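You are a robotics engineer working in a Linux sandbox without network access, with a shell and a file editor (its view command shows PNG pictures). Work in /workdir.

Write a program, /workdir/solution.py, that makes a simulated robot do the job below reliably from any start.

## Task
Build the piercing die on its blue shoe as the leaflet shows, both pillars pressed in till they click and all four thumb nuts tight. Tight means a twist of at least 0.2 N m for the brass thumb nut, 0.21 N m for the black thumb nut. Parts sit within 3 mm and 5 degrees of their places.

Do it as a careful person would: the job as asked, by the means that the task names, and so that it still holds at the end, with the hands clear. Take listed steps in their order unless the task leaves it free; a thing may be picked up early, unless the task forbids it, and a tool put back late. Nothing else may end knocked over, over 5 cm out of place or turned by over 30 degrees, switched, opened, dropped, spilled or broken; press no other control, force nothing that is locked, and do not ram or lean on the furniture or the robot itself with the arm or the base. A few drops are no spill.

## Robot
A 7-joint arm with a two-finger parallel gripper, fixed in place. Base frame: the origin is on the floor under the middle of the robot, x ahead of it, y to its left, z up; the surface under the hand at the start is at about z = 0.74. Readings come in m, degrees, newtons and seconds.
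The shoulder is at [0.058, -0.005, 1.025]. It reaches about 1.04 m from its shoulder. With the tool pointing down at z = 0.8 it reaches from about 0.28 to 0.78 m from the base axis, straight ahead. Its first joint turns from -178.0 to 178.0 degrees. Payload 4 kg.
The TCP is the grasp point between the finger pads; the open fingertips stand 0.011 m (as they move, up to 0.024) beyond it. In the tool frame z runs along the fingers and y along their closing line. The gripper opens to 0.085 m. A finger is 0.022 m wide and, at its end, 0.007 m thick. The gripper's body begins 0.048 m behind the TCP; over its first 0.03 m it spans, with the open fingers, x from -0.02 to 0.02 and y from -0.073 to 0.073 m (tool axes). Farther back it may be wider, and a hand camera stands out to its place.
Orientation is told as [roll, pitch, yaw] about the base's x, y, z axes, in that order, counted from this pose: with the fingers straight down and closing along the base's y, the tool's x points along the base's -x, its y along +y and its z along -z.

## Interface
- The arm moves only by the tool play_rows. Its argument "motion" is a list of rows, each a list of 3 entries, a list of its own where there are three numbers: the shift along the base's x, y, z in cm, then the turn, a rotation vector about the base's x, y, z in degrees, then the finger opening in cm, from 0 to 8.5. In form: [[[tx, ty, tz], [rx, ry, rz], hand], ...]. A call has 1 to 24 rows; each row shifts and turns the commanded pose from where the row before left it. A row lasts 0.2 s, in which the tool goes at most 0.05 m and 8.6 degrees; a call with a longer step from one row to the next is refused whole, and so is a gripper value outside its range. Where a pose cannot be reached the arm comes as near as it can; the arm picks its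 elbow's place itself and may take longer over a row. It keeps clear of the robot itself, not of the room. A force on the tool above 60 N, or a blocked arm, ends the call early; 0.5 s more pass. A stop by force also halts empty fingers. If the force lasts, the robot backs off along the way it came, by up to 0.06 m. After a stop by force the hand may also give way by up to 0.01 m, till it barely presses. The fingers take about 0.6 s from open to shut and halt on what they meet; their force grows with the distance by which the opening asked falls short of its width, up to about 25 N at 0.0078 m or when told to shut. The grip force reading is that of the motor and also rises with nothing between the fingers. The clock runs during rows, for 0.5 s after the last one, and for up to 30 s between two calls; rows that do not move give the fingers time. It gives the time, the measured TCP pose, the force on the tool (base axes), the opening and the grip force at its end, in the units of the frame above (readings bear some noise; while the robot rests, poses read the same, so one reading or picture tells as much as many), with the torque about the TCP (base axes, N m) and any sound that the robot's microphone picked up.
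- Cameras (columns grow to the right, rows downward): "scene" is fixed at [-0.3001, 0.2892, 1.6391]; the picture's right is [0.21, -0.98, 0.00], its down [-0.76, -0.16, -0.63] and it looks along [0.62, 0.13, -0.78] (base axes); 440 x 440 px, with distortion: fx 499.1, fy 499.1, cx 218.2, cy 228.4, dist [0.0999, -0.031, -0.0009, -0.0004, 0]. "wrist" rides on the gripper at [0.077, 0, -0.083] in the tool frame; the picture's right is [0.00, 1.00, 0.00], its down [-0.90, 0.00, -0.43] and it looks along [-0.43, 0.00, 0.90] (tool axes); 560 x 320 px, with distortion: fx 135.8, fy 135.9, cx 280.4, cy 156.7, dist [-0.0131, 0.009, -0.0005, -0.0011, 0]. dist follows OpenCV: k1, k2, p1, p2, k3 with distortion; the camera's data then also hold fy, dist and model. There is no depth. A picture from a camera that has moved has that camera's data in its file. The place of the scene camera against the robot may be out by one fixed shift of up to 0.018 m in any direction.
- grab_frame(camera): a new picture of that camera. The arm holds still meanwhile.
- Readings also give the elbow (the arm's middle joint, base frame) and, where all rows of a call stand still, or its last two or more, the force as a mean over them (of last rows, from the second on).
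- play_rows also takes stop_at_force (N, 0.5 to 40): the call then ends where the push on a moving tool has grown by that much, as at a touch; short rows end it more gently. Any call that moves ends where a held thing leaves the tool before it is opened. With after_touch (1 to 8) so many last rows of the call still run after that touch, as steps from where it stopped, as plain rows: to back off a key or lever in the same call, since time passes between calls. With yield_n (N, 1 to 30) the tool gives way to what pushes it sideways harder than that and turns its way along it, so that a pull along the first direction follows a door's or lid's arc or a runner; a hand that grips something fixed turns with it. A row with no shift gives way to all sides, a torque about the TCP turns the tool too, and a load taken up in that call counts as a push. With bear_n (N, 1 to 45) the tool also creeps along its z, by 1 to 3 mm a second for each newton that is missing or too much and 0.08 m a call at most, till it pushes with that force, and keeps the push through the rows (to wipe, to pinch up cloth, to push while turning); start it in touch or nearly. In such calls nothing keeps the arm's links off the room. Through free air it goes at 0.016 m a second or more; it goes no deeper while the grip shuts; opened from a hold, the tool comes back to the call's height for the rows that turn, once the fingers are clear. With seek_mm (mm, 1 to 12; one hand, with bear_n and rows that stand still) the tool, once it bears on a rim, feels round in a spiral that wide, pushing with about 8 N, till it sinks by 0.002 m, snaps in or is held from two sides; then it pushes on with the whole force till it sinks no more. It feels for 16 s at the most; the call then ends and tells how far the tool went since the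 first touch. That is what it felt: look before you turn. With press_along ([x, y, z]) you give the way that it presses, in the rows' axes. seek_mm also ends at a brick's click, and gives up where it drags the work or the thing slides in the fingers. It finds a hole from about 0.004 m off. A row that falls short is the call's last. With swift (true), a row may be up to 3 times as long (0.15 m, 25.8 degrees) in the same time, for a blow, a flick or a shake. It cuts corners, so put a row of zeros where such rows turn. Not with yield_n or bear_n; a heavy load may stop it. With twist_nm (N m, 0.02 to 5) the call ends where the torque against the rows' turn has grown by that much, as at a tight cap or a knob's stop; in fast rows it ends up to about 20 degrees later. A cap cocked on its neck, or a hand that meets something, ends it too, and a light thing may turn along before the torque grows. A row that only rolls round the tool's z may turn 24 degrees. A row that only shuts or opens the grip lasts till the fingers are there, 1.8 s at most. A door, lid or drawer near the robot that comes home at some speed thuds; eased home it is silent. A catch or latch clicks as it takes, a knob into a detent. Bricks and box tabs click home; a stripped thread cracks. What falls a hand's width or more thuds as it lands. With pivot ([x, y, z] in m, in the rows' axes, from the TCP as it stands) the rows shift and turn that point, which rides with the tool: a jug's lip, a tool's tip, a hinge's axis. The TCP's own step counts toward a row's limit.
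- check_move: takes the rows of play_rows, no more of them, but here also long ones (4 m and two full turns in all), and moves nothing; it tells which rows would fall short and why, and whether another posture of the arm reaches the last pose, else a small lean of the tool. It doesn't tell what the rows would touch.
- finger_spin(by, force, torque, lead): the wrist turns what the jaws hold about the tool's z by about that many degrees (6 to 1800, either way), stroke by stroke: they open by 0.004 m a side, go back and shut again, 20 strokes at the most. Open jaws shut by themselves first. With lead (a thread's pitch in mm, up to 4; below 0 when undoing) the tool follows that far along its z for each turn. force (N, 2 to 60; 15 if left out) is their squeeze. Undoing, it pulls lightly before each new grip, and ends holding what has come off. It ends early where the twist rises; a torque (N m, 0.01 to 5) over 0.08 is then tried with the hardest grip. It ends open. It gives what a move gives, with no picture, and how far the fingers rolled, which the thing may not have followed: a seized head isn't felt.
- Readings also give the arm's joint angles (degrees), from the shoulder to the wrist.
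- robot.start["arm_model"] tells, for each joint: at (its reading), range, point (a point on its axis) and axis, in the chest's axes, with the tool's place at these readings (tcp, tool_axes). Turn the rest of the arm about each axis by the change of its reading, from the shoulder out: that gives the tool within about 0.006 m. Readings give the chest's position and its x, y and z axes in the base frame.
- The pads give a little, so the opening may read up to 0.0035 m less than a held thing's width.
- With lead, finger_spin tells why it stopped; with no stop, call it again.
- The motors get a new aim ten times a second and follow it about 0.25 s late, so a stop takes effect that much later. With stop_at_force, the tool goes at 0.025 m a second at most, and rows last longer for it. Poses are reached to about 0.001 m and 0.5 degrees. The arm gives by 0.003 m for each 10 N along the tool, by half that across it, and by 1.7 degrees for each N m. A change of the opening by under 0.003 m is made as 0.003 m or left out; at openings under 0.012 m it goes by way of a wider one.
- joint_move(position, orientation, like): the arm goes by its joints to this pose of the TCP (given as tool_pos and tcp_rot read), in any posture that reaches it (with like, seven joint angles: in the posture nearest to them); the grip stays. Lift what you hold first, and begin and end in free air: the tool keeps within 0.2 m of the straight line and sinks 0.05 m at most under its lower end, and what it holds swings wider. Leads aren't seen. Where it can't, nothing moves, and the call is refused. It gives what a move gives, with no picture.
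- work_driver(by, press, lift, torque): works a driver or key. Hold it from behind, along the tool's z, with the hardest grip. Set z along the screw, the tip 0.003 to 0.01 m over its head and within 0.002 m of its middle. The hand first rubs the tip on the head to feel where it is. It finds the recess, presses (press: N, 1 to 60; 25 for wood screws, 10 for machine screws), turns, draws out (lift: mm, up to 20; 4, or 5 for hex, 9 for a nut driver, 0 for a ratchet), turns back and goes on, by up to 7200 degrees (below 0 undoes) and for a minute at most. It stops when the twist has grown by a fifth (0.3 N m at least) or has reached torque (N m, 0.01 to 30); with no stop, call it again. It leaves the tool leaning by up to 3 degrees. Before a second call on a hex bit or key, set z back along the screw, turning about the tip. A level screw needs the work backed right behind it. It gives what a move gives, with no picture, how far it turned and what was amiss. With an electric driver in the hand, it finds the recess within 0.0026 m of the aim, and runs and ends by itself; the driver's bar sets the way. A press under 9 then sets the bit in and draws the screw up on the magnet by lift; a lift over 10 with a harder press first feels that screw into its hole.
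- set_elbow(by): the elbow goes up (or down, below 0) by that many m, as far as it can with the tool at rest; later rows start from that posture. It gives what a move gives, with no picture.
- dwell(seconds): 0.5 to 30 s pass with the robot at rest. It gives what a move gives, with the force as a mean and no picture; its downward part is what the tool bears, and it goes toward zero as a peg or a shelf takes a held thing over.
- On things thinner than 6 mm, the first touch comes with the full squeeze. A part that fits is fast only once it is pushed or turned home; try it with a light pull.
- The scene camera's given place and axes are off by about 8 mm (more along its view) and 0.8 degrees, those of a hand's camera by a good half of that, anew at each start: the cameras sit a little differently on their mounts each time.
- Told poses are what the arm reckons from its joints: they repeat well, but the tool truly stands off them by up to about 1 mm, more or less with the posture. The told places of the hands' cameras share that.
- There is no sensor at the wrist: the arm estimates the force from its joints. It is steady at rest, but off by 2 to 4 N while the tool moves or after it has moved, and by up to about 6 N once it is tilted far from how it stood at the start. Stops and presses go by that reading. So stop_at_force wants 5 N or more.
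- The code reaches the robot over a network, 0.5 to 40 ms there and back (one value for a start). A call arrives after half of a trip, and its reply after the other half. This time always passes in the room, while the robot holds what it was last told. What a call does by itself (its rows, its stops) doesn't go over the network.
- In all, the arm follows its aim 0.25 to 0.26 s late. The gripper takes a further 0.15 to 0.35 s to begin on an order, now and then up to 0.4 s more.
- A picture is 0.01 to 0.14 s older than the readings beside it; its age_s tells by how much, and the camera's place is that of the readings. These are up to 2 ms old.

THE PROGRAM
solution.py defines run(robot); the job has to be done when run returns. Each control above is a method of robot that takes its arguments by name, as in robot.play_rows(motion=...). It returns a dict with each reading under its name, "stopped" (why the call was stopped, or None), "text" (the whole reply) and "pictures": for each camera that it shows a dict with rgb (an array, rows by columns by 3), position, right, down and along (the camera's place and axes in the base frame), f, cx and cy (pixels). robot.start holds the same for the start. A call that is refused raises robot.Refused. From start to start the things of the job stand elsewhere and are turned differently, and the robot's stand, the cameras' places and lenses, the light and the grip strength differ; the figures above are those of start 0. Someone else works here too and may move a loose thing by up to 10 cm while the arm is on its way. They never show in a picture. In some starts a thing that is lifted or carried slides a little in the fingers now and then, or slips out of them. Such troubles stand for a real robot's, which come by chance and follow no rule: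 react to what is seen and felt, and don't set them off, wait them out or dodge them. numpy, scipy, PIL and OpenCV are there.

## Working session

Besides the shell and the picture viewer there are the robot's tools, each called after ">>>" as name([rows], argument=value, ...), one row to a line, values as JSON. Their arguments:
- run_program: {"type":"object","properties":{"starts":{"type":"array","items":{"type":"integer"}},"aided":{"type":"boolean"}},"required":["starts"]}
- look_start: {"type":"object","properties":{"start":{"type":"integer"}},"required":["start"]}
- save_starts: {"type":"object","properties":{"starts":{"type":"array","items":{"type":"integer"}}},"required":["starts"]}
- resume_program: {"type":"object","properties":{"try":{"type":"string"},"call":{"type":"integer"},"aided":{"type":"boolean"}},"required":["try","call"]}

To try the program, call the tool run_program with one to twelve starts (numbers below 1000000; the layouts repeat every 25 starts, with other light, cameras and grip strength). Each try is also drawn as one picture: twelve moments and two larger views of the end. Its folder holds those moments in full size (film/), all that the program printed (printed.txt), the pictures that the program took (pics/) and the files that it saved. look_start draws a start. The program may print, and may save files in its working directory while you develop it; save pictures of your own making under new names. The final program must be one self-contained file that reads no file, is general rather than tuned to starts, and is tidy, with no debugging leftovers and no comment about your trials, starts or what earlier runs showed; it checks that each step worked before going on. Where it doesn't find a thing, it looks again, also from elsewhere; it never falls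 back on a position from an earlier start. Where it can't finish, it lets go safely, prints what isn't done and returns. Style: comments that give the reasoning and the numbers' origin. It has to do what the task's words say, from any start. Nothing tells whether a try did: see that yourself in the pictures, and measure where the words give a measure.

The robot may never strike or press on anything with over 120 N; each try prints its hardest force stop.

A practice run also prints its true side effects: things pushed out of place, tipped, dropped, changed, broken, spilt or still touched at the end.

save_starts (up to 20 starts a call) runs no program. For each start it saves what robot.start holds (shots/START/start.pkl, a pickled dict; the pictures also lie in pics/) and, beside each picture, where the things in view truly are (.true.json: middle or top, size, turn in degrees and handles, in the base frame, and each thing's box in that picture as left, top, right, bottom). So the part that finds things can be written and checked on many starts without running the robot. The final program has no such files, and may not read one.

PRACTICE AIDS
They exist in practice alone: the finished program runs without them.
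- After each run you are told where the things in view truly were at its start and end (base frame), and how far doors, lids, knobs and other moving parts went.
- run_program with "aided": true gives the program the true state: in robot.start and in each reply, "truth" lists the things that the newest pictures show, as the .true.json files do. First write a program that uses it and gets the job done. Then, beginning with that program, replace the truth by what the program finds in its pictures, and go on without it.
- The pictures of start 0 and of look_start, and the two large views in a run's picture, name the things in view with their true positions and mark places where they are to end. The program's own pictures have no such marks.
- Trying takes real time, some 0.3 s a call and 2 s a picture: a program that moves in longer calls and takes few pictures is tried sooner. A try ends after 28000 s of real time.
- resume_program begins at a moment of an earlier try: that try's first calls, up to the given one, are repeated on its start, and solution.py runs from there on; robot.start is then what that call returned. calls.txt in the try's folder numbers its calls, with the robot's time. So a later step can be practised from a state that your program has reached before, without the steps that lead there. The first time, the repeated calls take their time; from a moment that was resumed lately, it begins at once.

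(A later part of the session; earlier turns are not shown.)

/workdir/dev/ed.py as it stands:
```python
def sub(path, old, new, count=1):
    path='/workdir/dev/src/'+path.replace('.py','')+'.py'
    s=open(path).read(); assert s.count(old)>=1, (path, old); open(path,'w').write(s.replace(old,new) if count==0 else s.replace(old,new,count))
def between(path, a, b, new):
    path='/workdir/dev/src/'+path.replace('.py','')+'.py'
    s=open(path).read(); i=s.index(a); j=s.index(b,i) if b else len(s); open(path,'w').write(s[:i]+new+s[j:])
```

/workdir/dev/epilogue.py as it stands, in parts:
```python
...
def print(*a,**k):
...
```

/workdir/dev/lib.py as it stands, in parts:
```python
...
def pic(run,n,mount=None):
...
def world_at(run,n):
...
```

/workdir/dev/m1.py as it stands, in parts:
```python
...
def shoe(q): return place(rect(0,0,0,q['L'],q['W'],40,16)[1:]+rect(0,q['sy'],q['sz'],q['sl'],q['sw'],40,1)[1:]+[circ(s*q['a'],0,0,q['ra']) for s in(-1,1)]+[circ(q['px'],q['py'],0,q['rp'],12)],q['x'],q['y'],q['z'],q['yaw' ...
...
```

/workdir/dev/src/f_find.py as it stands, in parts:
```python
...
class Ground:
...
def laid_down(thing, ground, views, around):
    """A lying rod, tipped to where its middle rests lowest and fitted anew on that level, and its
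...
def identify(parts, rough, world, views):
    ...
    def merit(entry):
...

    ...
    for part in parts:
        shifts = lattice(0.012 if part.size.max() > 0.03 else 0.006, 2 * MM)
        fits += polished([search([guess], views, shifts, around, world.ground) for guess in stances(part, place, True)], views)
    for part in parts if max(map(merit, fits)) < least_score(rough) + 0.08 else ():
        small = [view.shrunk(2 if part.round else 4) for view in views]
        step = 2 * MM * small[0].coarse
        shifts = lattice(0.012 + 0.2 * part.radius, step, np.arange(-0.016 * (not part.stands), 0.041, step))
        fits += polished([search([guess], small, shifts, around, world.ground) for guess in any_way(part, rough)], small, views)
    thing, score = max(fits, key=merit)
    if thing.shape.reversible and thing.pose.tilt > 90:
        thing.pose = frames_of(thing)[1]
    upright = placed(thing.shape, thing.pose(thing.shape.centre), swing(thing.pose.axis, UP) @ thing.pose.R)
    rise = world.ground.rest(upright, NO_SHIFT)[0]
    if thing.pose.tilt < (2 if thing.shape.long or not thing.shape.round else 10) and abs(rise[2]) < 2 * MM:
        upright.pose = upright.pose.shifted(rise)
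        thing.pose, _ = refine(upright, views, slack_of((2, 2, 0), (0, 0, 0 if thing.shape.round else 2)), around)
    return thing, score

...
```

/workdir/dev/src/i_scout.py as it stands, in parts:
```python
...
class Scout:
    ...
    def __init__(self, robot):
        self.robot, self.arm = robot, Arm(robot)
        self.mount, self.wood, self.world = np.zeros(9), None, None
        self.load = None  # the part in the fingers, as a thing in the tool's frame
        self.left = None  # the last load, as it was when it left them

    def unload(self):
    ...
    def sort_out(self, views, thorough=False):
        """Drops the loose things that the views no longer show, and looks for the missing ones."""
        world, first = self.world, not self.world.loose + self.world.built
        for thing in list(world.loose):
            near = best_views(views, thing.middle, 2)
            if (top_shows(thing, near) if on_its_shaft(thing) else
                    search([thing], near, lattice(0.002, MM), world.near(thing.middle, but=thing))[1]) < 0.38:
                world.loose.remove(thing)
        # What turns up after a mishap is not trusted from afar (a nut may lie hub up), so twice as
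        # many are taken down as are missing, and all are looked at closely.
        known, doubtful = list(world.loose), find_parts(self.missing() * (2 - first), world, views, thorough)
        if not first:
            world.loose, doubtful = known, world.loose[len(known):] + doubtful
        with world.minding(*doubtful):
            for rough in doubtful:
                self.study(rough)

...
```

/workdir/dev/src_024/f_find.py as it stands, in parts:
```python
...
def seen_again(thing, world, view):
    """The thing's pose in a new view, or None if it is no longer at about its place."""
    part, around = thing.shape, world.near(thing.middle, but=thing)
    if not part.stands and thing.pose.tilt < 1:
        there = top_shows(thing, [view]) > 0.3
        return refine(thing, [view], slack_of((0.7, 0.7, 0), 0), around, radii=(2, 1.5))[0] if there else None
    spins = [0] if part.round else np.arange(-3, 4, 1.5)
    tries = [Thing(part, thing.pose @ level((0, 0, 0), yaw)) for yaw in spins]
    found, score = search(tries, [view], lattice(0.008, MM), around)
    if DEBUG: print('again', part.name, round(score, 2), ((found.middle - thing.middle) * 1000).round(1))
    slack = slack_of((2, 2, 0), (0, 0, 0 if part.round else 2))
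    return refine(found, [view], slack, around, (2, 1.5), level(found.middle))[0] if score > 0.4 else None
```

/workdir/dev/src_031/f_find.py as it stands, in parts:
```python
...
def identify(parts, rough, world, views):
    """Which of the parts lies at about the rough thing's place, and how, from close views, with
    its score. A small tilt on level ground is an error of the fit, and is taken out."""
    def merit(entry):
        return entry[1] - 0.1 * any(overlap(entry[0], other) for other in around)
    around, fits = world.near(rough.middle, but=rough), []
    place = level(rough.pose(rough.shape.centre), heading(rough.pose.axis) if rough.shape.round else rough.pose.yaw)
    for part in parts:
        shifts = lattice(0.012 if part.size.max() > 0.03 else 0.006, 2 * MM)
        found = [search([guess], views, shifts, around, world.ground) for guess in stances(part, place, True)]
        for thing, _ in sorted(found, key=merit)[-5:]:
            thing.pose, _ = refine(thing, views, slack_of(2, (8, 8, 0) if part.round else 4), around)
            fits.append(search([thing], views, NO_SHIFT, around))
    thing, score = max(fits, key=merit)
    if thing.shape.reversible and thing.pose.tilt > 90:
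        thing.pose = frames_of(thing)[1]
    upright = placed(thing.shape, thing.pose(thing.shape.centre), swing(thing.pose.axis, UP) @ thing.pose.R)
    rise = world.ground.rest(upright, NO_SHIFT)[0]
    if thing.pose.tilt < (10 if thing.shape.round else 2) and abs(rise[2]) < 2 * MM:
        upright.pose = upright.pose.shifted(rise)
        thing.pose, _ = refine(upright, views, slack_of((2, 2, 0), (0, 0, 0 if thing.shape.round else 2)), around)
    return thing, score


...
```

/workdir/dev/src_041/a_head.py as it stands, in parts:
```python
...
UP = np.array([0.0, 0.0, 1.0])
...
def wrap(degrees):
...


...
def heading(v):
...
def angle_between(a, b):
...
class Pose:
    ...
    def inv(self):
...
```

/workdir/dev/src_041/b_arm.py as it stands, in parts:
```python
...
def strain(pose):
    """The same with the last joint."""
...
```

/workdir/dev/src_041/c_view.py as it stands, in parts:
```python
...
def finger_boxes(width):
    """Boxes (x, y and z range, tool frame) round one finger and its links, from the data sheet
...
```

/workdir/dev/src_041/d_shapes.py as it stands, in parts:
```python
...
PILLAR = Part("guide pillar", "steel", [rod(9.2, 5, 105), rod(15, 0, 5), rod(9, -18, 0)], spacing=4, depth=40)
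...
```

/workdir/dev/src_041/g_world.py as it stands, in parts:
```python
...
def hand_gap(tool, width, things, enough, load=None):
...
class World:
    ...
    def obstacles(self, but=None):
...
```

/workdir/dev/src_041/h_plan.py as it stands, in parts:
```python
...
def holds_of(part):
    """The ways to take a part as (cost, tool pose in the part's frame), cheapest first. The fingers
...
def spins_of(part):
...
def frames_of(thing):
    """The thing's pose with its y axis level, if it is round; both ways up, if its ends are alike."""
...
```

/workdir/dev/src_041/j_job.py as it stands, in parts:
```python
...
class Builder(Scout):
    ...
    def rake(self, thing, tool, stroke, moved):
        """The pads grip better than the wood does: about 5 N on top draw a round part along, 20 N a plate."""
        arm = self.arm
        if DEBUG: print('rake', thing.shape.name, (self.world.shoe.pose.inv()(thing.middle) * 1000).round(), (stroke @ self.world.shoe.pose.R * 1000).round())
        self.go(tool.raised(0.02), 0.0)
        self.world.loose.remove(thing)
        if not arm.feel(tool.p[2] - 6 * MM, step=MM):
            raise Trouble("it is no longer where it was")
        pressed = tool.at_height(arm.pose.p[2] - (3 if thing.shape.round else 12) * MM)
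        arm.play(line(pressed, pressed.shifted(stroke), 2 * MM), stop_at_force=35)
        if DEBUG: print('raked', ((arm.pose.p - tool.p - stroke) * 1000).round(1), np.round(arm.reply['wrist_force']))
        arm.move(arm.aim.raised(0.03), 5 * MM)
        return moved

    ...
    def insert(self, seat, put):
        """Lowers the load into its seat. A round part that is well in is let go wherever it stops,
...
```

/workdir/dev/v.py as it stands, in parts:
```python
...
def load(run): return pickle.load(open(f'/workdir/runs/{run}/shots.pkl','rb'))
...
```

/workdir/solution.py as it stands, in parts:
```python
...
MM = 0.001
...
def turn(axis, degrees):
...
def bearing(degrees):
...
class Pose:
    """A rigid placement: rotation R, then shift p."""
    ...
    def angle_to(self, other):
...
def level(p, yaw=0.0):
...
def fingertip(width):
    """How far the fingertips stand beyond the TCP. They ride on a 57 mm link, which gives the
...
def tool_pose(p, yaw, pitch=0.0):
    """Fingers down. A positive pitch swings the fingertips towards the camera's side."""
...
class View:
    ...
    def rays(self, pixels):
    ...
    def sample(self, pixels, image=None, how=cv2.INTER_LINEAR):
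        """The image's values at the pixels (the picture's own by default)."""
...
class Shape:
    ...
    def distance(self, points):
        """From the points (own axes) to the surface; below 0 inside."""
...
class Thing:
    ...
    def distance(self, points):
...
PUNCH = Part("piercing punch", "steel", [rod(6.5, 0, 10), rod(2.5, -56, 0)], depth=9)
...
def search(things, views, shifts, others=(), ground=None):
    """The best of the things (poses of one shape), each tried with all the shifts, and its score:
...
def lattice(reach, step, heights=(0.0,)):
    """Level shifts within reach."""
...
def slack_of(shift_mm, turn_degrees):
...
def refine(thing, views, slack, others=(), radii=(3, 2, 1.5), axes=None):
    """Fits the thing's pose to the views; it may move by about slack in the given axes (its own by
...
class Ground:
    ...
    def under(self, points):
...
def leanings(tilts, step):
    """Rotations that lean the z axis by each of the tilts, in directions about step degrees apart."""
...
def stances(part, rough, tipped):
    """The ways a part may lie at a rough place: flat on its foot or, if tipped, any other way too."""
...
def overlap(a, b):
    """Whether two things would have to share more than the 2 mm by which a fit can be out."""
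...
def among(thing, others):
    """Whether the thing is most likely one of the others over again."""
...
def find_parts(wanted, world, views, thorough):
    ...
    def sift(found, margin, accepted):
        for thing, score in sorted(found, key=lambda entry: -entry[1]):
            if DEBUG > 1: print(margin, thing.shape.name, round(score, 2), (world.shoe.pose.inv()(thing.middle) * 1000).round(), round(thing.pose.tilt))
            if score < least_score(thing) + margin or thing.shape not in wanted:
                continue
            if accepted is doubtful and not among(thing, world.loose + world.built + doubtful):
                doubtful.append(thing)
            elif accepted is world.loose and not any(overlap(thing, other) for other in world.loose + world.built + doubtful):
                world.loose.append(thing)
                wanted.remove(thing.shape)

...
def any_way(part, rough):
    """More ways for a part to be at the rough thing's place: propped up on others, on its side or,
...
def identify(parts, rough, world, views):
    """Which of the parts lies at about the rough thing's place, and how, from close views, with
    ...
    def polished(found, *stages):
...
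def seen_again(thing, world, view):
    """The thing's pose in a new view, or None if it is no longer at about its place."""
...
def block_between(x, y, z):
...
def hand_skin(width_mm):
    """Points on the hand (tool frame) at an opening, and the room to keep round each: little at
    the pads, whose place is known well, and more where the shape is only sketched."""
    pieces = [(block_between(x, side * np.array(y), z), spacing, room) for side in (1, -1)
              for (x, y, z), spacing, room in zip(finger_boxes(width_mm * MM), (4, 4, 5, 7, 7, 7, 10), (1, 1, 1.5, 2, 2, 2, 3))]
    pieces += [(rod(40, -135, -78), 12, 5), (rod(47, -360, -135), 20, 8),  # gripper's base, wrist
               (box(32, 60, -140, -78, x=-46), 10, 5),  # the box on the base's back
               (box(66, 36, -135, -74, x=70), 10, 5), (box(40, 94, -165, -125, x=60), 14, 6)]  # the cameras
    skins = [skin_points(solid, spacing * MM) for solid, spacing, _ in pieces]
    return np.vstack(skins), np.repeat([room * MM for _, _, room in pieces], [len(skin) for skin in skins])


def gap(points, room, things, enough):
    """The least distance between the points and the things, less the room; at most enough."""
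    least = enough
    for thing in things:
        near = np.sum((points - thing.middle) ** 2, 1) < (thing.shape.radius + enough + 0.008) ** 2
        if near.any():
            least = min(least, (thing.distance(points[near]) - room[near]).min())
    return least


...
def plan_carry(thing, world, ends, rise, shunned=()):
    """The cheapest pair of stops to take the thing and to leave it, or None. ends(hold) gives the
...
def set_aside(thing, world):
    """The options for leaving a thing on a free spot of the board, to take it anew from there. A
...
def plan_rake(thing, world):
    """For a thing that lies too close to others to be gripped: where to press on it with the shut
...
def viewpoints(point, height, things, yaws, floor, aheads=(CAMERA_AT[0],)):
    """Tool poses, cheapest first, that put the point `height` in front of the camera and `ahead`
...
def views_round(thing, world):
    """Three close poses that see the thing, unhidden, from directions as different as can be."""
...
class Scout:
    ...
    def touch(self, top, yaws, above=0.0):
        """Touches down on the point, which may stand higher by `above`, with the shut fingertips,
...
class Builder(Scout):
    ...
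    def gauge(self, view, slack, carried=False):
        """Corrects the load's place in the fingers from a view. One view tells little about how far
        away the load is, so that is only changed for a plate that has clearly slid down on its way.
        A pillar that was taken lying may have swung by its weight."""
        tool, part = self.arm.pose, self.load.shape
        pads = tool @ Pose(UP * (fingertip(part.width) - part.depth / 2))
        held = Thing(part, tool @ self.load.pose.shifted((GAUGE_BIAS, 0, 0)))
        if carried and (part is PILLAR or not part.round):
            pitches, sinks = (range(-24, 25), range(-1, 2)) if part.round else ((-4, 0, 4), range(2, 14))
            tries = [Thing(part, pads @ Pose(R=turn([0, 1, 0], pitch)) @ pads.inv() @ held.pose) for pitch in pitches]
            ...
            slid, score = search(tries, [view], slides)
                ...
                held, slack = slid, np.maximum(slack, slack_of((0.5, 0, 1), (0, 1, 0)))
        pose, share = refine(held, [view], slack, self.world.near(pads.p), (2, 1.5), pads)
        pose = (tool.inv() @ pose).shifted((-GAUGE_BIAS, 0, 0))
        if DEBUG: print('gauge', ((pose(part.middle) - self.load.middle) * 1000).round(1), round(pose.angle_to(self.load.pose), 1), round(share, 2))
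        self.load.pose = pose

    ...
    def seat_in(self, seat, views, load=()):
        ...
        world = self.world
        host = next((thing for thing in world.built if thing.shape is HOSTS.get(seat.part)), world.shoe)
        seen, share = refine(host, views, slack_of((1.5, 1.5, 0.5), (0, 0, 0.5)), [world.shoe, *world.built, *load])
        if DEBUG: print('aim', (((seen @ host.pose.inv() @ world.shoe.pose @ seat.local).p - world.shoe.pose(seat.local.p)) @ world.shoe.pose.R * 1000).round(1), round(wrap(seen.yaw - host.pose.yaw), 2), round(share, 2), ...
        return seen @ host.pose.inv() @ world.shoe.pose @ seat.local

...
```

```bash
cd /workdir/dev; cat > /tmp/e8.py <<'EOF'
import sys; sys.path.insert(0,'/workdir/dev')
from ed import *
sub('f_find','''    thing, score = max(fits, key=merit)
''','''    thing, score = best = max(fits, key=merit)
    if thing.shape.long and 60 < thing.pose.tilt < 120:
        laid = laid_down(thing, world.ground, views, around)
        thing, score = laid if merit(laid) > merit(best) - 0.02 else best
''')
sub('i_scout','''        self.left = None  # the last load, as it was when it left them
''','''        self.left = None  # the part that they were at last, as it was when they left it
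''')
sub('j_job','''        world.loose.remove(thing)
        if pose is None:''','''        world.loose.remove(thing)
        self.left = thing
        if pose is None:''')
sub('j_job','''        self.world.loose.remove(thing)
        if not arm.feel''','''        self.world.loose.remove(thing)
        self.left = thing
        if not arm.feel''')
EOF
python3 /tmp/e8.py; cat > t60.py <<'EOF'
from lib import *
w=world_at('041_start103',103); t=[o for o in w.loose if o.shape is PILLAR][0]
print((w.shoe.pose.inv()(t.middle)*1000).round(),round(t.pose.tilt),(w.shoe.pose.inv()(w.leaflet.pose.p)*1000).round(),wrap(heading(w.leaflet.pose.R[:,0])-w.shoe.pose.yaw))
others=w.obstacles(but=t); rows=[]
for cost,hold in holds_of(PILLAR):
    if cost>3: break
    for spin in spins_of(PILLAR):
        tool=frames_of(t)[0]@spin@hold
        if angle_between(tool.axis,-UP)>62 or strain(tool)==np.inf: continue
        g=[hand_gap(tool,PILLAR.width+.007,[o],.01) for o in (w.table,w.board,w.leaflet)]
        rows.append((min(g),cost,g,round(angle_between(tool.axis,-UP)),(w.shoe.pose.R.T@tool.axis).round(2),(hold.p*1000).round()))
for r in sorted(rows,key=lambda r:-r[0])[:8]: print(round(r[0]*1000,1),round(r[1],1),np.round(np.array(r[2])*1000,1),*r[3:])
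print(finger_boxes(.025))
EOF
python3 t60.py
```

```text
[  8. 156. -21.] 93 [ 12. 174. -34.] -2.0
-3.5 2.9 [ 0.6 -3.5  1. ] 55 [-0.77  0.27 -0.58] [-18.   0.  57.]
-3.8 2.9 [-2.  -3.8  2. ] 28 [-0.36  0.29 -0.89] [-18.   0.  54.]
-3.8 2.9 [-2.  -3.8  2. ] 28 [-0.36  0.29 -0.89] [18.  0. 54.]
-3.9 2.8 [-1.5 -3.9  1.7] 45 [-0.65  0.29 -0.7 ] [-17.   0.  56.]
-4.1 2.6 [-3.2 -4.1  0.9] 36 [-0.51  0.29 -0.81] [-17.   0.  57.]
-4.1 2.6 [-3.2 -4.1  0.9] 36 [-0.51  0.29 -0.81] [17.  0. 57.]
-5.0 2.5 [-1.7 -5.  -0.6] 55 [-0.77  0.27 -0.58] [-16.   0.  59.]
-5.0 2.3 [-4.2 -5.   0. ] 45 [-0.65  0.29 -0.7 ] [-15.   0.  59.]
[((-0.011, 0.011), (0.0125, 0.02), (np.float64(0.00510617250352911), np.float64(0.02410617250352911))), ((-0.008, 0.008), (0.02, 0.023), (np.float64(0.00510617250352911), np.float64(0.01710617250352911))), ((-0.011, 0.011), (0.0125, 0.026500000000000003), (np.float64(-0.017893827496470893), np.float64(0.00510617250352911))), ((-0.0195, 0.0195), (0.013500000000000002, 0.026500000000000003), (-0.05, np.float64(-0.01389382749647089))), ((-0.0135, 0.0135), (0.026500000000000003, 0.0435), (np.float64(-0.033893827496470894), np.float64(-0.018893827496470887))), ((-0.008, 0.008), (0.026500000000000003, 0.0625), (-0.05, np.float64(-0.03189382749647089))), ((-0.02, 0.02), (0.0, 0.066), (-0.095, -0.05))]
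```

```bash
cd /workdir; cat dev/src/a_head.py; sed -n 1,109p dev/src/c_view.py; sed -n 142,189p dev/src/c_view.py; sed -n 1,81p dev/src/e_fit.py; sed -n '/^def calibrate/,$p' dev/src/e_fit.py; cat dev/build.py
```

```text
"""Builds the piercing die on its blue shoe, in the order of the leaflet."""
import contextlib
import copy
import dataclasses
import functools
import itertools

import cv2
import numpy as np
from scipy import ndimage
from scipy.optimize import least_squares
from scipy.spatial.transform import Rotation

MM = 0.001
UP = np.array([0.0, 0.0, 1.0])
TOOL_DOWN = np.diag([-1.0, 1.0, -1.0])  # the tool's axes at roll = pitch = yaw = 0


class Trouble(Exception):
    """A step did not work out; the text says why."""


class Lost(Trouble):
    """A part cannot be found, so that trying again is of no use."""


def unit(v):
    v = np.asarray(v, float)
    return v / np.maximum(np.linalg.norm(v, axis=-1, keepdims=True), 1e-12)


def wrap(degrees):
    return (degrees + 180.0) % 360.0 - 180.0


def turn(axis, degrees):
    return Rotation.from_rotvec(unit(axis) * np.radians(degrees)).as_matrix()


def heading(v):
    return np.degrees(np.arctan2(v[1], v[0]))


def bearing(degrees):
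    return np.array([np.cos(np.radians(degrees)), np.sin(np.radians(degrees)), 0.0])


def angle_between(a, b):
    return np.degrees(np.arccos(np.clip(unit(a) @ unit(b), -1, 1)))


def swing(a, b):
    """The smallest rotation that takes direction a to direction b."""
    axis = np.cross(a, b)
    if np.linalg.norm(axis) < 1e-9:
        axis = np.cross(a, [0.6, 0.8, 0.0])
    return turn(axis, angle_between(a, b))


class Pose:
    """A rigid placement: rotation R, then shift p."""

    def __init__(self, p=(0, 0, 0), R=np.eye(3)):
        self.p, self.R = np.array(p, float), np.array(R, float)

    def __call__(self, points):
        return np.asarray(points, float) @ self.R.T + self.p

    def __matmul__(self, other):
        return Pose(self(other.p), self.R @ other.R)

    def inv(self):
        return Pose(-self.R.T @ self.p, self.R.T)

    def shifted(self, by):
        return Pose(self.p + by, self.R)

    def raised(self, by):
        return self.shifted(UP * by)

    def at_height(self, z):
        return self.raised(z - self.p[2])

    def nudged(self, step):
        """Shifted by step[:3] and turned by the rotation vector step[3:], both in its own axes."""
        return self @ Pose(step[:3], Rotation.from_rotvec(step[3:]).as_matrix())

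    def angle_to(self, other):
        return np.degrees(Rotation.from_matrix(other.R @ self.R.T).magnitude())

    @property
    def axis(self):
        return self.R[:, 2]

    @property
    def yaw(self):
        return heading(self.R[:, 0])

    @property
    def tilt(self):
        return angle_between(self.axis, UP)


def level(p, yaw=0.0):
    return Pose(p, turn(UP, yaw))
# ---------------------------------------------------------------------------------------------
# Pictures
# ---------------------------------------------------------------------------------------------


def box_corners(x, y, z):
    return np.array([[a, b, c] for a in x for b in y for c in z], float)


def finger_boxes(width):
    """Boxes (x, y and z range, tool frame) round one finger and its links, from the data sheet
    and the hand camera's own view of them."""
    inner, tip = width / 2, fingertip(width)
    return [((-0.011, 0.011), (inner, inner + 0.0075), (tip - 0.019, tip)),
            ((-0.008, 0.008), (inner + 0.0075, inner + 0.0105), (tip - 0.019, tip - 0.007)),
            ((-0.011, 0.011), (inner, inner + 0.014), (tip - 0.042, tip - 0.019)),
            ((-0.0195, 0.0195), (inner + 0.001, inner + 0.014), (-0.05, tip - 0.038)),
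            ((-0.0135, 0.0135), (inner + 0.014, inner + 0.031), (tip - 0.058, tip - 0.043)),
            ((-0.008, 0.008), (inner + 0.014, min(inner + 0.05, 0.073)), (-0.05, tip - 0.056)),
            ((-0.02, 0.02), (0.0, 0.063 + 0.12 * width), (-0.095, -0.05))]


class View:
    """One picture with its camera. `mount` corrects the told data of the hand camera: its place
    (3), its turn (3), its focal length and the middle of its picture (2)."""

    def __init__(self, picture, tool=None, width=FULL_OPEN, mount=np.zeros(9)):
        self.rgb = np.array(picture["rgb"][..., :3], np.float32)
        u, _, vt = np.linalg.svd(np.array([picture["right"], picture["down"], picture["along"]], float).T)
        self.told = Pose(picture["position"], u @ vt)
        self.lens = np.array([picture["f"], picture.get("fy", picture["f"]), picture["cx"], picture["cy"]], float)
        self.dist = np.array(picture.get("dist", np.zeros(5)), float)
        self.tool, self.width, self.layers, self.coarse = tool, width, {}, 1
        self.size = np.array(self.rgb.shape[1::-1])
        self.remount(mount)

    def remount(self, mount):
        self.mount, self.camera = mount, self.told.nudged(mount[:6])
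        self.focal, self.centre = self.lens[:2] + mount[6], self.lens[2:] + mount[7:]
        self.__dict__.pop("free", None)
        return self

    def shrunk(self, by):
        """The view with that many times larger pixels, in which a fit catches on from farther off."""
        def shrink(image):
            return cv2.resize(image, None, fx=1 / by, fy=1 / by, interpolation=cv2.INTER_AREA)
        small = copy.copy(self)
        small.__dict__.pop("slopes", None)
        small.rgb, small.free, small.coarse = shrink(self.rgb), shrink(self.free), by
        small.layers = {colour: shrink(layer) for colour, layer in self.layers.items()}
        small.focal, small.centre, small.size = self.focal / by, (self.centre + 0.5) / by - 0.5, self.size / by
        return small

    def free(self):
        """1 where the gripper hides nothing."""
        free = np.zeros(self.rgb.shape[:2], np.uint8)
        free[2:-2, 2:-2] = 1
        if self.tool is not None:
            for x, y, z in finger_boxes(self.width):
                for side in (1, -1):
                    corners = self.project(self.tool(box_corners(x, side * np.array(y), z)))
                    cv2.fillConvexPoly(free, cv2.convexHull(np.clip(corners, -2e3, 2e3).round().astype(np.int32)), 0)
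            free[int(self.centre[1] + 0.68 * self.focal[1]):] = 0
        return cv2.erode(free, np.ones((3, 3), np.uint8))

    def project(self, points):
        q = (np.asarray(points, float) - self.camera.p) @ self.camera.R
        x, y = np.moveaxis(q[..., :2] / np.maximum(q[..., 2:], 1e-3), -1, 0)
        k1, k2, p1, p2 = self.dist[:4]
        # The lens polynomial folds back far outside the picture, so it is held there.
        r2 = np.minimum(x * x + y * y, 1.2 * np.sum((self.size / 2 / self.focal) ** 2))
        gain = 1 + k1 * r2 + k2 * r2 * r2 + np.clip(2 * (p1 * y + p2 * x), -0.1, 0.1)
        return np.stack([x * gain + p2 * r2, y * gain + p1 * r2], -1) * self.focal + self.centre

    def rays(self, pixels):
        matrix = np.array([[self.focal[0], 0, self.centre[0]], [0, self.focal[1], self.centre[1]], [0, 0, 1]])
        xy = cv2.undistortPoints(np.asarray(pixels, float).reshape(-1, 1, 2), matrix, self.dist)[:, 0]
        return unit(np.c_[xy, np.ones(len(xy))] @ self.camera.R.T)

    def onto(self, pixels, z):
        """Where the pixels' rays meet the level plane at z."""
        rays = self.rays(pixels)
        return self.camera.p + rays * ((z - self.camera.p[2]) / np.minimum(rays[:, 2:], -1e-3))

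    def sample(self, pixels, image=None, how=cv2.INTER_LINEAR):
        """The image's values at the pixels (the picture's own by default)."""
        image = self.rgb if image is None else image
        grid = np.clip(pixels, -1e4, 1e4).astype(np.float32)
        count = grid.size // 2
        # remap wants a map of fewer than 32767 rows and columns.
        rows = np.resize(grid, (count // 1024 + 1, 1024, 2))
        values = cv2.remap(image, rows, None, how).reshape((-1,) + image.shape[2:])
        return values[:count].reshape(grid.shape[:-1] + image.shape[2:])

    def slopes(self):
        """The colour structure tensor (xx, xy, yy), relative to the brightness around."""
        smooth = cv2.GaussianBlur(self.rgb, (0, 0), 0.6)
        scale = 8 * (cv2.GaussianBlur(self.rgb.mean(2), (0, 0), 2)[..., None] + 25)
        dx, dy = cv2.Sobel(smooth, -1, 1, 0) / scale, cv2.Sobel(smooth, -1, 0, 1) / scale
        return np.dstack([(dx * dx).sum(2), (dx * dy).sum(2), (dy * dy).sum(2)])

    @property
    def tint(self):
        """log(red / green) and log(green / blue), which are the same in light and shade, and log(green)."""
        logs = np.log(cv2.GaussianBlur(self.rgb, (0, 0), 0.7) + 8)
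        return np.dstack([logs[..., :2] - logs[..., 1:], logs[..., 1]])

    def sees(self, pixels):
        return self.sample(pixels, self.free, cv2.INTER_NEAREST) > 0

    def pixel_size(self, point):
        return np.linalg.norm(point - self.camera.p) / self.focal[0]


class Grid:
    """A level map: cell (row, column) lies at frame([column, row] * cell - half)."""

    def __init__(self, frame, half, cell):
        self.frame, self.cell = frame, cell
        self.half = np.round(np.array(half) / cell) * cell
        x, y = (np.arange(-h, h + cell / 2, cell) for h in self.half)
        self.local = np.stack(np.meshgrid(x, y), -1)

    def points(self, z):
        points = self.local @ self.frame.R[:, :2].T + self.frame.p
        points[..., 2] = z
        return points

    def at(self, column_row, z):
        return self.frame(np.r_[np.array(column_row) * self.cell - self.half, 0.0]) * [1, 1, 0] + z * UP

    def warp(self, view, image, z):
        """The image as if it were painted on the level plane at z, and where that is in view."""
        pixels = view.project(self.points(z))
        return view.sample(pixels, image), view.sees(pixels)

    def fuse(self, views, images, z):
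        """One map from several views; each place comes from those that see it most from above."""
        total, weights = 0.0, 1e-20
        for view, image in zip(views, images):
            values, seen = self.warp(view, image, z)
            weight = seen * unit(view.camera.p - self.points(z))[..., 2] ** 16
            total, weights = total + values * weight, weights + weight
        return (total / weights).astype(np.float32)


def ramp(value, low, high):
    return np.clip((value - low) / (high - low), 0, 1).astype(np.float32)


def blueness(rgb):
    """Above 0 on blue paint, about -0.05 on steel and -0.25 on wood, whatever the brightness."""
    return (rgb[..., 2] - rgb[..., 0]) / (rgb.sum(-1) + 20)


# ---------------------------------------------------------------------------------------------
# Fitting shapes to the edges in pictures
# ---------------------------------------------------------------------------------------------

NO_SHIFT = np.zeros((1, 3))


class Edges:
    """The edges of a thing in one view, each paired with the nearest step in colour."""

    def __init__(self, view, thing, radius, others=()):
        self.view = view
        eye = view.camera.p
        points, tangents, visible = thing.shape.outline(thing.pose.inv()(eye)[None])
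        points, tangents = points[0, visible[0]], tangents[visible[0]]
        world = thing.pose(points)
        pixels = view.project(world)
        along = view.project(thing.pose(points + 0.1 * MM * tangents)) - pixels
        # An edge that points at the camera has no direction in the picture.
        keep = view.sees(pixels) & (np.linalg.norm(along, axis=1) * view.pixel_size(thing.middle) > 0.03 * MM)
        for other in others:
            if other is not thing and keep.any():
                keep &= ~other.hides(eye, world + unit(eye - world) * MM)
        self.expected = int(keep.sum())
        points, pixels, normals = points[keep], pixels[keep], unit(along[keep])[:, ::-1] * [1, -1]
        offsets, found = self.steps(view, pixels, normals, radius)
        self.points, self.normals = points[found], normals[found]
        self.pixels = (pixels + offsets[:, None] * normals)[found]

    @staticmethod
    def steps(view, pixels, normals, radius):
        """How far along each normal the colour changes fastest, and whether that is a clear step."""
        if not len(pixels):
            return np.zeros(0), np.zeros(0, bool)
        s = np.arange(-radius - 1, radius + 1.01, 0.25)
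        profile = view.sample(pixels[:, None] + s[:, None] * normals[:, None], how=cv2.INTER_CUBIC)
        slope = cv2.GaussianBlur(np.linalg.norm(profile[:, 4:] - profile[:, :-4], axis=2), (5, 1), 1.2)
        s = s[3:-3]
        before, here, after = slope[:, :-2], slope[:, 1:-1], slope[:, 2:]
        peaks = np.where((here >= before) & (here > after), here * np.exp(-0.5 * (s / radius) ** 2), 0)
        best = np.arange(len(pixels)), peaks.argmax(1)
        a, b, c = before[best], here[best], after[best]
        offsets = s[best[1]] + 0.25 * np.clip((a - c) / (2 * (a - 2 * b + c) - 1e-9), -1, 1)
        # The grain of the wood changes a pixel by up to about 6 % from its neighbour.
        return offsets, (peaks[best] > 0) & (b > 3 + 0.08 * profile.mean((1, 2)))

    def misses(self, pose):
        """In pixels, across the edges."""
        return np.sum((self.view.project(pose(self.points)) - self.pixels) * self.normals, 1)


def evidence(view, thing, shifts, others):
    """For each shift of the thing, sums and counts over its edge points in sight: how well they lie
    on steps in colour that run their way, and how much of its colour is just inside and just
    outside of its outline."""
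    eye, own = view.camera.p, thing.pose.inv()(view.camera.p)
    points, tangents, visible = thing.shape.outline(own[None])
    points, tangents = points[0, visible[0]][::view.coarse], tangents[visible[0]][::view.coarse]
    keep = np.ones(len(points), bool)
    for other in others:
        keep &= ~other.hides(eye, thing.pose(points + unit(own - points) * 2 * MM))
    points, tangents = points[keep], tangents[keep]
    tx, ty = unit(view.project(thing.pose(points + 0.1 * MM * tangents)) - view.project(thing.pose(points))).T
    pixels = view.project(thing.pose(points) + shifts[:, None])
    xx, xy, yy = np.moveaxis(view.sample(pixels, view.slopes), -1, 0)
    across = np.sqrt(np.maximum((ty * ty - tx * tx) * (xx - yy) - 4 * tx * ty * xy, 0))
    seen = view.sees(pixels)
    sums = [(np.sum(seen * across / (across + 0.1), 1), seen.sum(1))]
    if thing.shape.colour not in view.layers:
        return np.array(sums + [np.zeros_like(sums[0])] * 2)
    aside = unit(np.cross(tangents, own - points)) * 1.5 * view.pixel_size(thing.middle)
    beside = np.stack([points + aside, points - aside])
    covered = thing.shape.blocks(own, own + 3 * (beside - own), 0.0)
    on_outline = covered[0] != covered[1]
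    for side in (covered & on_outline, ~covered & on_outline):
        values = view.sample(view.project(thing.pose(beside[side]) + shifts[:, None]), view.layers[thing.shape.colour])
        weights = seen[:, np.nonzero(side)[1]]
        sums.append((np.sum(values * weights, 1), weights.sum(1)))
    return np.array(sums)


def calibrate(shoe, views):
    """Fits the shoe's place (its height is known) and the hand camera's mount together, and
    returns the mount. The mount turns with the hand and the shoe does not, so views from
    several sides tell the two apart."""
    def misses(x):
        shoe.pose = start.nudged(x[:6])
        for view in views:
            view.remount(x[6:])
        return np.concatenate([e.misses(shoe.pose) for e in edges])

    slack = np.r_[slack_of((20, 20, 0), (0, 0, 10)), slack_of(5, 1), 1, 1, 1]
    start, step = shoe.pose, np.r_[np.zeros(6), views[0].mount]
    # Until the mount is known, the shoe seems to be somewhere else in each view.
    seeming = [search([shoe], [view], lattice(0.024, 0.002, np.arange(-4, 5) * 0.003))[0] for view in views]
    edges = [Edges(view, Thing(SHOE, refine(guess, [view], slack_of(4, 1))[0]), 1.5)
             for view, guess in zip(views, seeming)]
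    for radius in (30, 8, 3, 1.5, 1.5):
        step = solve(misses, slack, step, radius)
        misses(step)
        if radius <= 3:
            edges = [Edges(view, shoe, 1.5) for view in views]
    return step[6:]
"""python3 build.py [dev [N [RUN K]]] : writes /workdir/solution.py; dev keeps the DEBUG lines and logs; N = stop after N parts; RUN K = for resume_program at the start of part K of RUN"""
import glob,sys,re,pickle,os
src='\n\n'.join(open(f).read().rstrip('\n')+'\n' for f in sorted(glob.glob('/workdir/dev/src/[a-r]_*.py')))
if len(sys.argv)>1:
    res=f'/workdir/runs/{sys.argv[3]}/w/{sys.argv[4]}.pkl' if len(sys.argv)>3 else None
    if res: print('call',pickle.load(open(res,'rb'))['call'])
    src+='\n\nDROP=%s\nSEED=%s\nSKIPNUT=%s'%(os.environ.get('DROP','None'),os.environ.get('SEED',0),os.environ.get('SKIPNUT',0))
    src+='\n\nSTOP_AFTER=%s\nRESUME=%r\n'%(sys.argv[2] if len(sys.argv)>2 else 99,res)+open('/workdir/dev/epilogue.py').read()
else:
    src=''.join(l for l in src.splitlines(True) if 'if DEBUG' not in l)
    assert 'DEBUG' not in src
open('/workdir/solution.py','w').write(src)
compile(src,'solution.py','exec'); print(len(src.splitlines()),'lines')
```

```bash
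cd /workdir; python3 dev/build.py; python3 - <<'EOF'
import ast,re,collections
s=open('solution.py').read(); t=ast.parse(s)
words=collections.Counter(re.findall(r'\w+',s))
for n in ast.walk(t):
    if isinstance(n,(ast.FunctionDef,ast.ClassDef)) and words[n.name]<2: print('unused def',n.name)
    if isinstance(n,ast.FunctionDef):
        st={x.id for x in ast.walk(n) if isinstance(x,ast.Name) and isinstance(x.ctx,ast.Store)}|{a.arg for a in n.args.args}
        ld={x.id for x in ast.walk(n) if isinstance(x,ast.Name) and isinstance(x.ctx,ast.Load)}
        if st-ld-{'_','self'}: print('unused in',n.name,st-ld-{'_','self'})
for n in t.body:
    if isinstance(n,ast.Assign):
        for x in ast.walk(n):
            if isinstance(x,ast.Name) and isinstance(x.ctx,ast.Store) and words[x.id]<2: print('unused const',x.id)
attrs=collections.Counter(x.attr for x in ast.walk(t) if isinstance(x,ast.Attribute) and isinstance(x.ctx,ast.Load))
print({x.attr for x in ast.walk(t) if isinstance(x,ast.Attribute) and isinstance(x.ctx,ast.Store)}-set(attrs))
print([ (i+1,len(l)) for i,l in enumerate(s.split('\n')) if len(l)>125])
print(words['rays'],words['onto'],attrs['onto'],attrs['rays'])
EOF
grep -n -i "trial\|earlier run\|start [0-9]\|debug\|TODO" solution.py; grep -n "def slack_of" -B3 -A6 solution.py
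```

```text
2306 lines
unused def __call__
unused def __matmul__
unused in gauge {'share'}
unused in seat_in {'share'}
set()
[(1156, 129), (1193, 126), (1219, 127), (1248, 128), (1258, 127), (1263, 128), (1290, 127), (1307, 128), (1624, 130), (1645, 131), (1646, 134), (1683, 130), (1779, 126), (1959, 135)]
6 2 0 1
873-    return spread(least_squares(residuals, start[free] / slack[free], max_nfev=12).x)
874-
875-
876:def slack_of(shift_mm, turn_degrees):
877-    return np.r_[np.broadcast_to(shift_mm, 3) * MM, np.radians(np.broadcast_to(turn_degrees, 3))]
878-
879-
880-def refine(thing, views, slack, others=(), radii=(3, 2, 1.5), axes=None):
881-    """Fits the thing's pose to the views; it may move by about slack in the given axes (its own by
882-    default). Returns the pose and the share of its edges that lie within 0.7 px of a step."""
```

```bash
cd /workdir; cat > /tmp/e9.py <<'EOF'
import sys; sys.path.insert(0,'/workdir/dev')
from ed import *
between('c_view','    def rays(self','    def sample(self','')
sub('j_job','pose, share = refine(held, [view], slack,','pose, _ = refine(held, [view], slack,')
sub('j_job',', round(pose.angle_to(self.load.pose), 1), round(share, 2))',', round(pose.angle_to(self.load.pose), 1))')
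sub('j_job','seen, share = refine(host','seen, _ = refine(host')
sub('j_job','round(share, 2), [round(t.pose.tilt','[round(t.pose.tilt')
sub('a_head','''"""Builds the piercing die on its blue shoe, in the order of the leaflet."""
''','''"""Builds the piercing die on its blue shoe, in the order of the leaflet.

The hand camera finds the shoe, is calibrated on it, and surveys the board. Things are located by
fitting their shapes (boxes and rods) to the edges in the pictures. For each part a grasp is chosen
that leaves room for the hand both where the part lies and where it goes. The part is measured again
in the fingers, felt into its hole or onto its studs, and its height is then checked by touch.
Pillars are pressed till they click, and nuts are turned till the twist stops them. A part that has
been moved or has slipped is searched for and, if it lies badly, set down and taken anew.
"""
''')
EOF
python3 /tmp/e9.py; python3 dev/build.py; awk 'length>125{print NR": "$0}' solution.py
```

```text
2304 lines
1154:             shifts = lattice(0.016 if part.long else 0.008 if part.round else 0.012, MM if part.round and not tipped else 2 * MM)
1191:             elif accepted is world.loose and not any(overlap(thing, other) for other in world.loose + world.built + doubtful):
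1217:         turns = [rough.pose.R @ R @ turn([1, 0, 0], flip) for R in leanings(np.arange(0, 35, step), step) for flip in (0, 180)]
1246:                 thing.pose, _ = refine(thing, seen, seen[0].coarse * slack_of(2, (8, 8, 0) if thing.shape.round else 4), around)
1256:         fits += polished([search([guess], views, shifts, around, world.ground) for guess in stances(part, place, True)], views)
1261:         fits += polished([search([guess], small, shifts, around, world.ground) for guess in any_way(part, rough)], small, views)
1288:     return refine(found, [view], slack_of((2, 2, 0), (0, 0, 0 if part.round else 2)), around, (2, 1.5), level(found.middle))[0]
1305:               for (x, y, z), spacing, room in zip(finger_boxes(width_mm * MM), (4, 4, 5, 7, 7, 7, 10), (1, 1, 1.5, 2, 2, 2, 3))]
1622:         falls = world.ground.under(thing.middle + 1.5 * shift) < min(world.board.pose.p[2], world.ground.under(thing.middle)) - MM
1643:                 tool = tool_pose(crest - ahead * bearing(way), way + yaw, pitch) @ Pose((0.011 * np.sign(pitch), 0, -fingertip(0)))
1644:                 options.append((strain(tool) + cost + 30 * abs(ahead) + abs(pitch) / 25 - 5 * gain, tool, shift * (1 + rolls), shift))
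1681:     tools = [tool for tool in viewpoints(point, 0.15, world.obstacles(), range(0, 360, 30), world.board.pose.p[2] + 0.035, aheads)
1777:         others = [thing for thing in self.world.obstacles() if thing not in self.world.maybe and thing.distance(top) > 3 * MM]
1957:         for plan, move in ((lambda thing, world: plan_carry(thing, world, set_aside(thing, world), 0.04, self.shunned), self.set_down),
```

```bash
cd /workdir; cat > /tmp/e10.py <<'EOF'
import sys; sys.path.insert(0,'/workdir/dev')
from ed import *
sub('f_find','''            shifts = lattice(0.016 if part.long else 0.008 if part.round else 0.012, MM if part.round and not tipped else 2 * MM)
''','''            reach = 0.016 if part.long else 0.008 if part.round else 0.012
            shifts = lattice(reach, MM if part.round and not tipped else 2 * MM)
''')
sub('f_find','''            if accepted is doubtful and not among(thing, world.loose + world.built + doubtful):
                doubtful.append(thing)
            elif accepted is world.loose and not any(overlap(thing, other) for other in world.loose + world.built + doubtful):
''','''            known = world.loose + world.built + doubtful
            if accepted is doubtful and not among(thing, known):
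                doubtful.append(thing)
            elif accepted is world.loose and not any(overlap(thing, other) for other in known):
''')
sub('f_find','''        turns = [rough.pose.R @ R @ turn([1, 0, 0], flip) for R in leanings(np.arange(0, 35, step), step) for flip in (0, 180)]
''','''        turns = [rough.pose.R @ R @ turn([1, 0, 0], flip)
                 for R in leanings(np.arange(0, 35, step), step) for flip in (0, 180)]
''')
sub('f_find','''                thing.pose, _ = refine(thing, seen, seen[0].coarse * slack_of(2, (8, 8, 0) if thing.shape.round else 4), around)
''','''                slack = seen[0].coarse * slack_of(2, (8, 8, 0) if thing.shape.round else 4)
                thing.pose, _ = refine(thing, seen, slack, around)
''')
sub('f_find','''        fits += polished([search([guess], views, shifts, around, world.ground) for guess in stances(part, place, True)], views)
''','''        found = [search([guess], views, shifts, around, world.ground) for guess in stances(part, place, True)]
        fits += polished(found, views)
''')
sub('f_find','''        fits += polished([search([guess], small, shifts, around, world.ground) for guess in any_way(part, rough)], small, views)
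''','''        found = [search([guess], small, shifts, around, world.ground) for guess in any_way(part, rough)]
        fits += polished(found, small, views)
''')
sub('f_find','''    return refine(found, [view], slack_of((2, 2, 0), (0, 0, 0 if part.round else 2)), around, (2, 1.5), level(found.middle))[0]
''','''    slack = slack_of((2, 2, 0), (0, 0, 0 if part.round else 2))
    return refine(found, [view], slack, around, (2, 1.5), level(found.middle))[0]
''')
sub('g_world','''    pieces = [(block_between(x, side * np.array(y), z), spacing, room) for side in (1, -1)
              for (x, y, z), spacing, room in zip(finger_boxes(width_mm * MM), (4, 4, 5, 7, 7, 7, 10), (1, 1, 1.5, 2, 2, 2, 3))]
''','''    finger = zip(finger_boxes(width_mm * MM), (4, 4, 5, 7, 7, 7, 10), (1, 1, 1.5, 2, 2, 2, 3))
    pieces = [(block_between(x, side * np.array(y), z), spacing, room)
              for (x, y, z), spacing, room in finger for side in (1, -1)]
''')
sub('h_plan','''        falls = world.ground.under(thing.middle + 1.5 * shift) < min(world.board.pose.p[2], world.ground.under(thing.middle)) - MM
''','''        here, there = (world.ground.under(thing.middle + t * shift) for t in (0, 1.5))
        falls = there < min(world.board.pose.p[2], here) - MM
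''')
sub('h_plan','''                tool = tool_pose(crest - ahead * bearing(way), way + yaw, pitch) @ Pose((0.011 * np.sign(pitch), 0, -fingertip(0)))
                options.append((strain(tool) + cost + 30 * abs(ahead) + abs(pitch) / 25 - 5 * gain, tool, shift * (1 + rolls), shift))
''','''                tips = Pose((0.011 * np.sign(pitch), 0, -fingertip(0)))
                tool = tool_pose(crest - ahead * bearing(way), way + yaw, pitch) @ tips
                total = strain(tool) + cost + 30 * abs(ahead) + abs(pitch) / 25 - 5 * gain
                options.append((total, tool, shift * (1 + rolls), shift))
''')
sub('h_plan','''    tools = [tool for tool in viewpoints(point, 0.15, world.obstacles(), range(0, 360, 30), world.board.pose.p[2] + 0.035, aheads)
''','''    floor = world.board.pose.p[2] + 0.035
    tools = [tool for tool in viewpoints(point, 0.15, world.obstacles(), range(0, 360, 30), floor, aheads)
''')
sub('i_scout','''        others = [thing for thing in self.world.obstacles() if thing not in self.world.maybe and thing.distance(top) > 3 * MM]
''','''        others = [thing for thing in self.world.obstacles()
                  if thing not in self.world.maybe and thing.distance(top) > 3 * MM]
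''')
between('j_job','''        for plan, move in ((lambda''','''            for thing in things:
                steps''','''        def plan_aside(thing, world):
            return plan_carry(thing, world, set_aside(thing, world), 0.04, self.shunned)
        for plan, move in ((plan_aside, self.set_down), (plan_rake, self.rake)):
''')
EOF
python3 /tmp/e10.py; python3 dev/build.py; awk 'length>125{print NR": "$0}' solution.py; cd dev; python3 t50.py; python3 t44.py 041_start105 2>&1 | tail -3; cat > t61.py <<'EOF'
from lib import *
w=world_at('041_start103',103); t=[o for o in w.loose if o.shape is PILLAR][0]
print(plan_rake(t,w), len(views_round(t,w)))
r='041_start107'
for n,p in ((363,(-123,91,-13)),(375,(-152,162,-24))):
    w=world_at(r,n); t=min(w.loose,key=lambda t:np.linalg.norm(w.shoe.pose.inv()(t.middle)-np.array(p)*MM)); w.loose.remove(t)
    u,s=identify([PUNCH],t,w,[pic(r,k) for k in range(n-3,n)]); print(round(u.pose.tilt),round(s,2),(w.shoe.pose.inv()(u.middle)*1000).round())
    w.loose.append(u); print(bool(plan_rake(u,w)), seen_again(u,w,pic(r,n)) is not None)
EOF
python3 t61.py; sed -i 's/^from lib import \*$/from lib import *\nfrom lib import _th/' t44.py; python3 t44.py 041_start105 | tail -2
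```

```text
2318 lines
0.47 [  -5. -198.   -4.] 90 7.5
[(0.1, 0), (1.0, 58)] 32.27605044337947
0.41 [ 163. -113.   -3.] 89 8.0
[(0.0, 1), (1.0, 58)] 32.27605044337947
[0.         0.         0.01731656] [0.         0.         0.00930559] [0.    0.    0.008]
rack 250 MB 9.8 s
parts 309 MB 20.8 s
17 2
None 3
86 0.49 [-124.   91.  -17.]
True True
86 0.5 [-151.  162.  -29.]
False True
parts 309 MB 19.7 s
17 2
```

```bash
cd /workdir; rm -rf dev/src_042; cp -r dev/src dev/src_042; python3 dev/build.py; cp solution.py dev/final_042.py; grep -c DEBUG solution.py
```

```text
2318 lines
0
```

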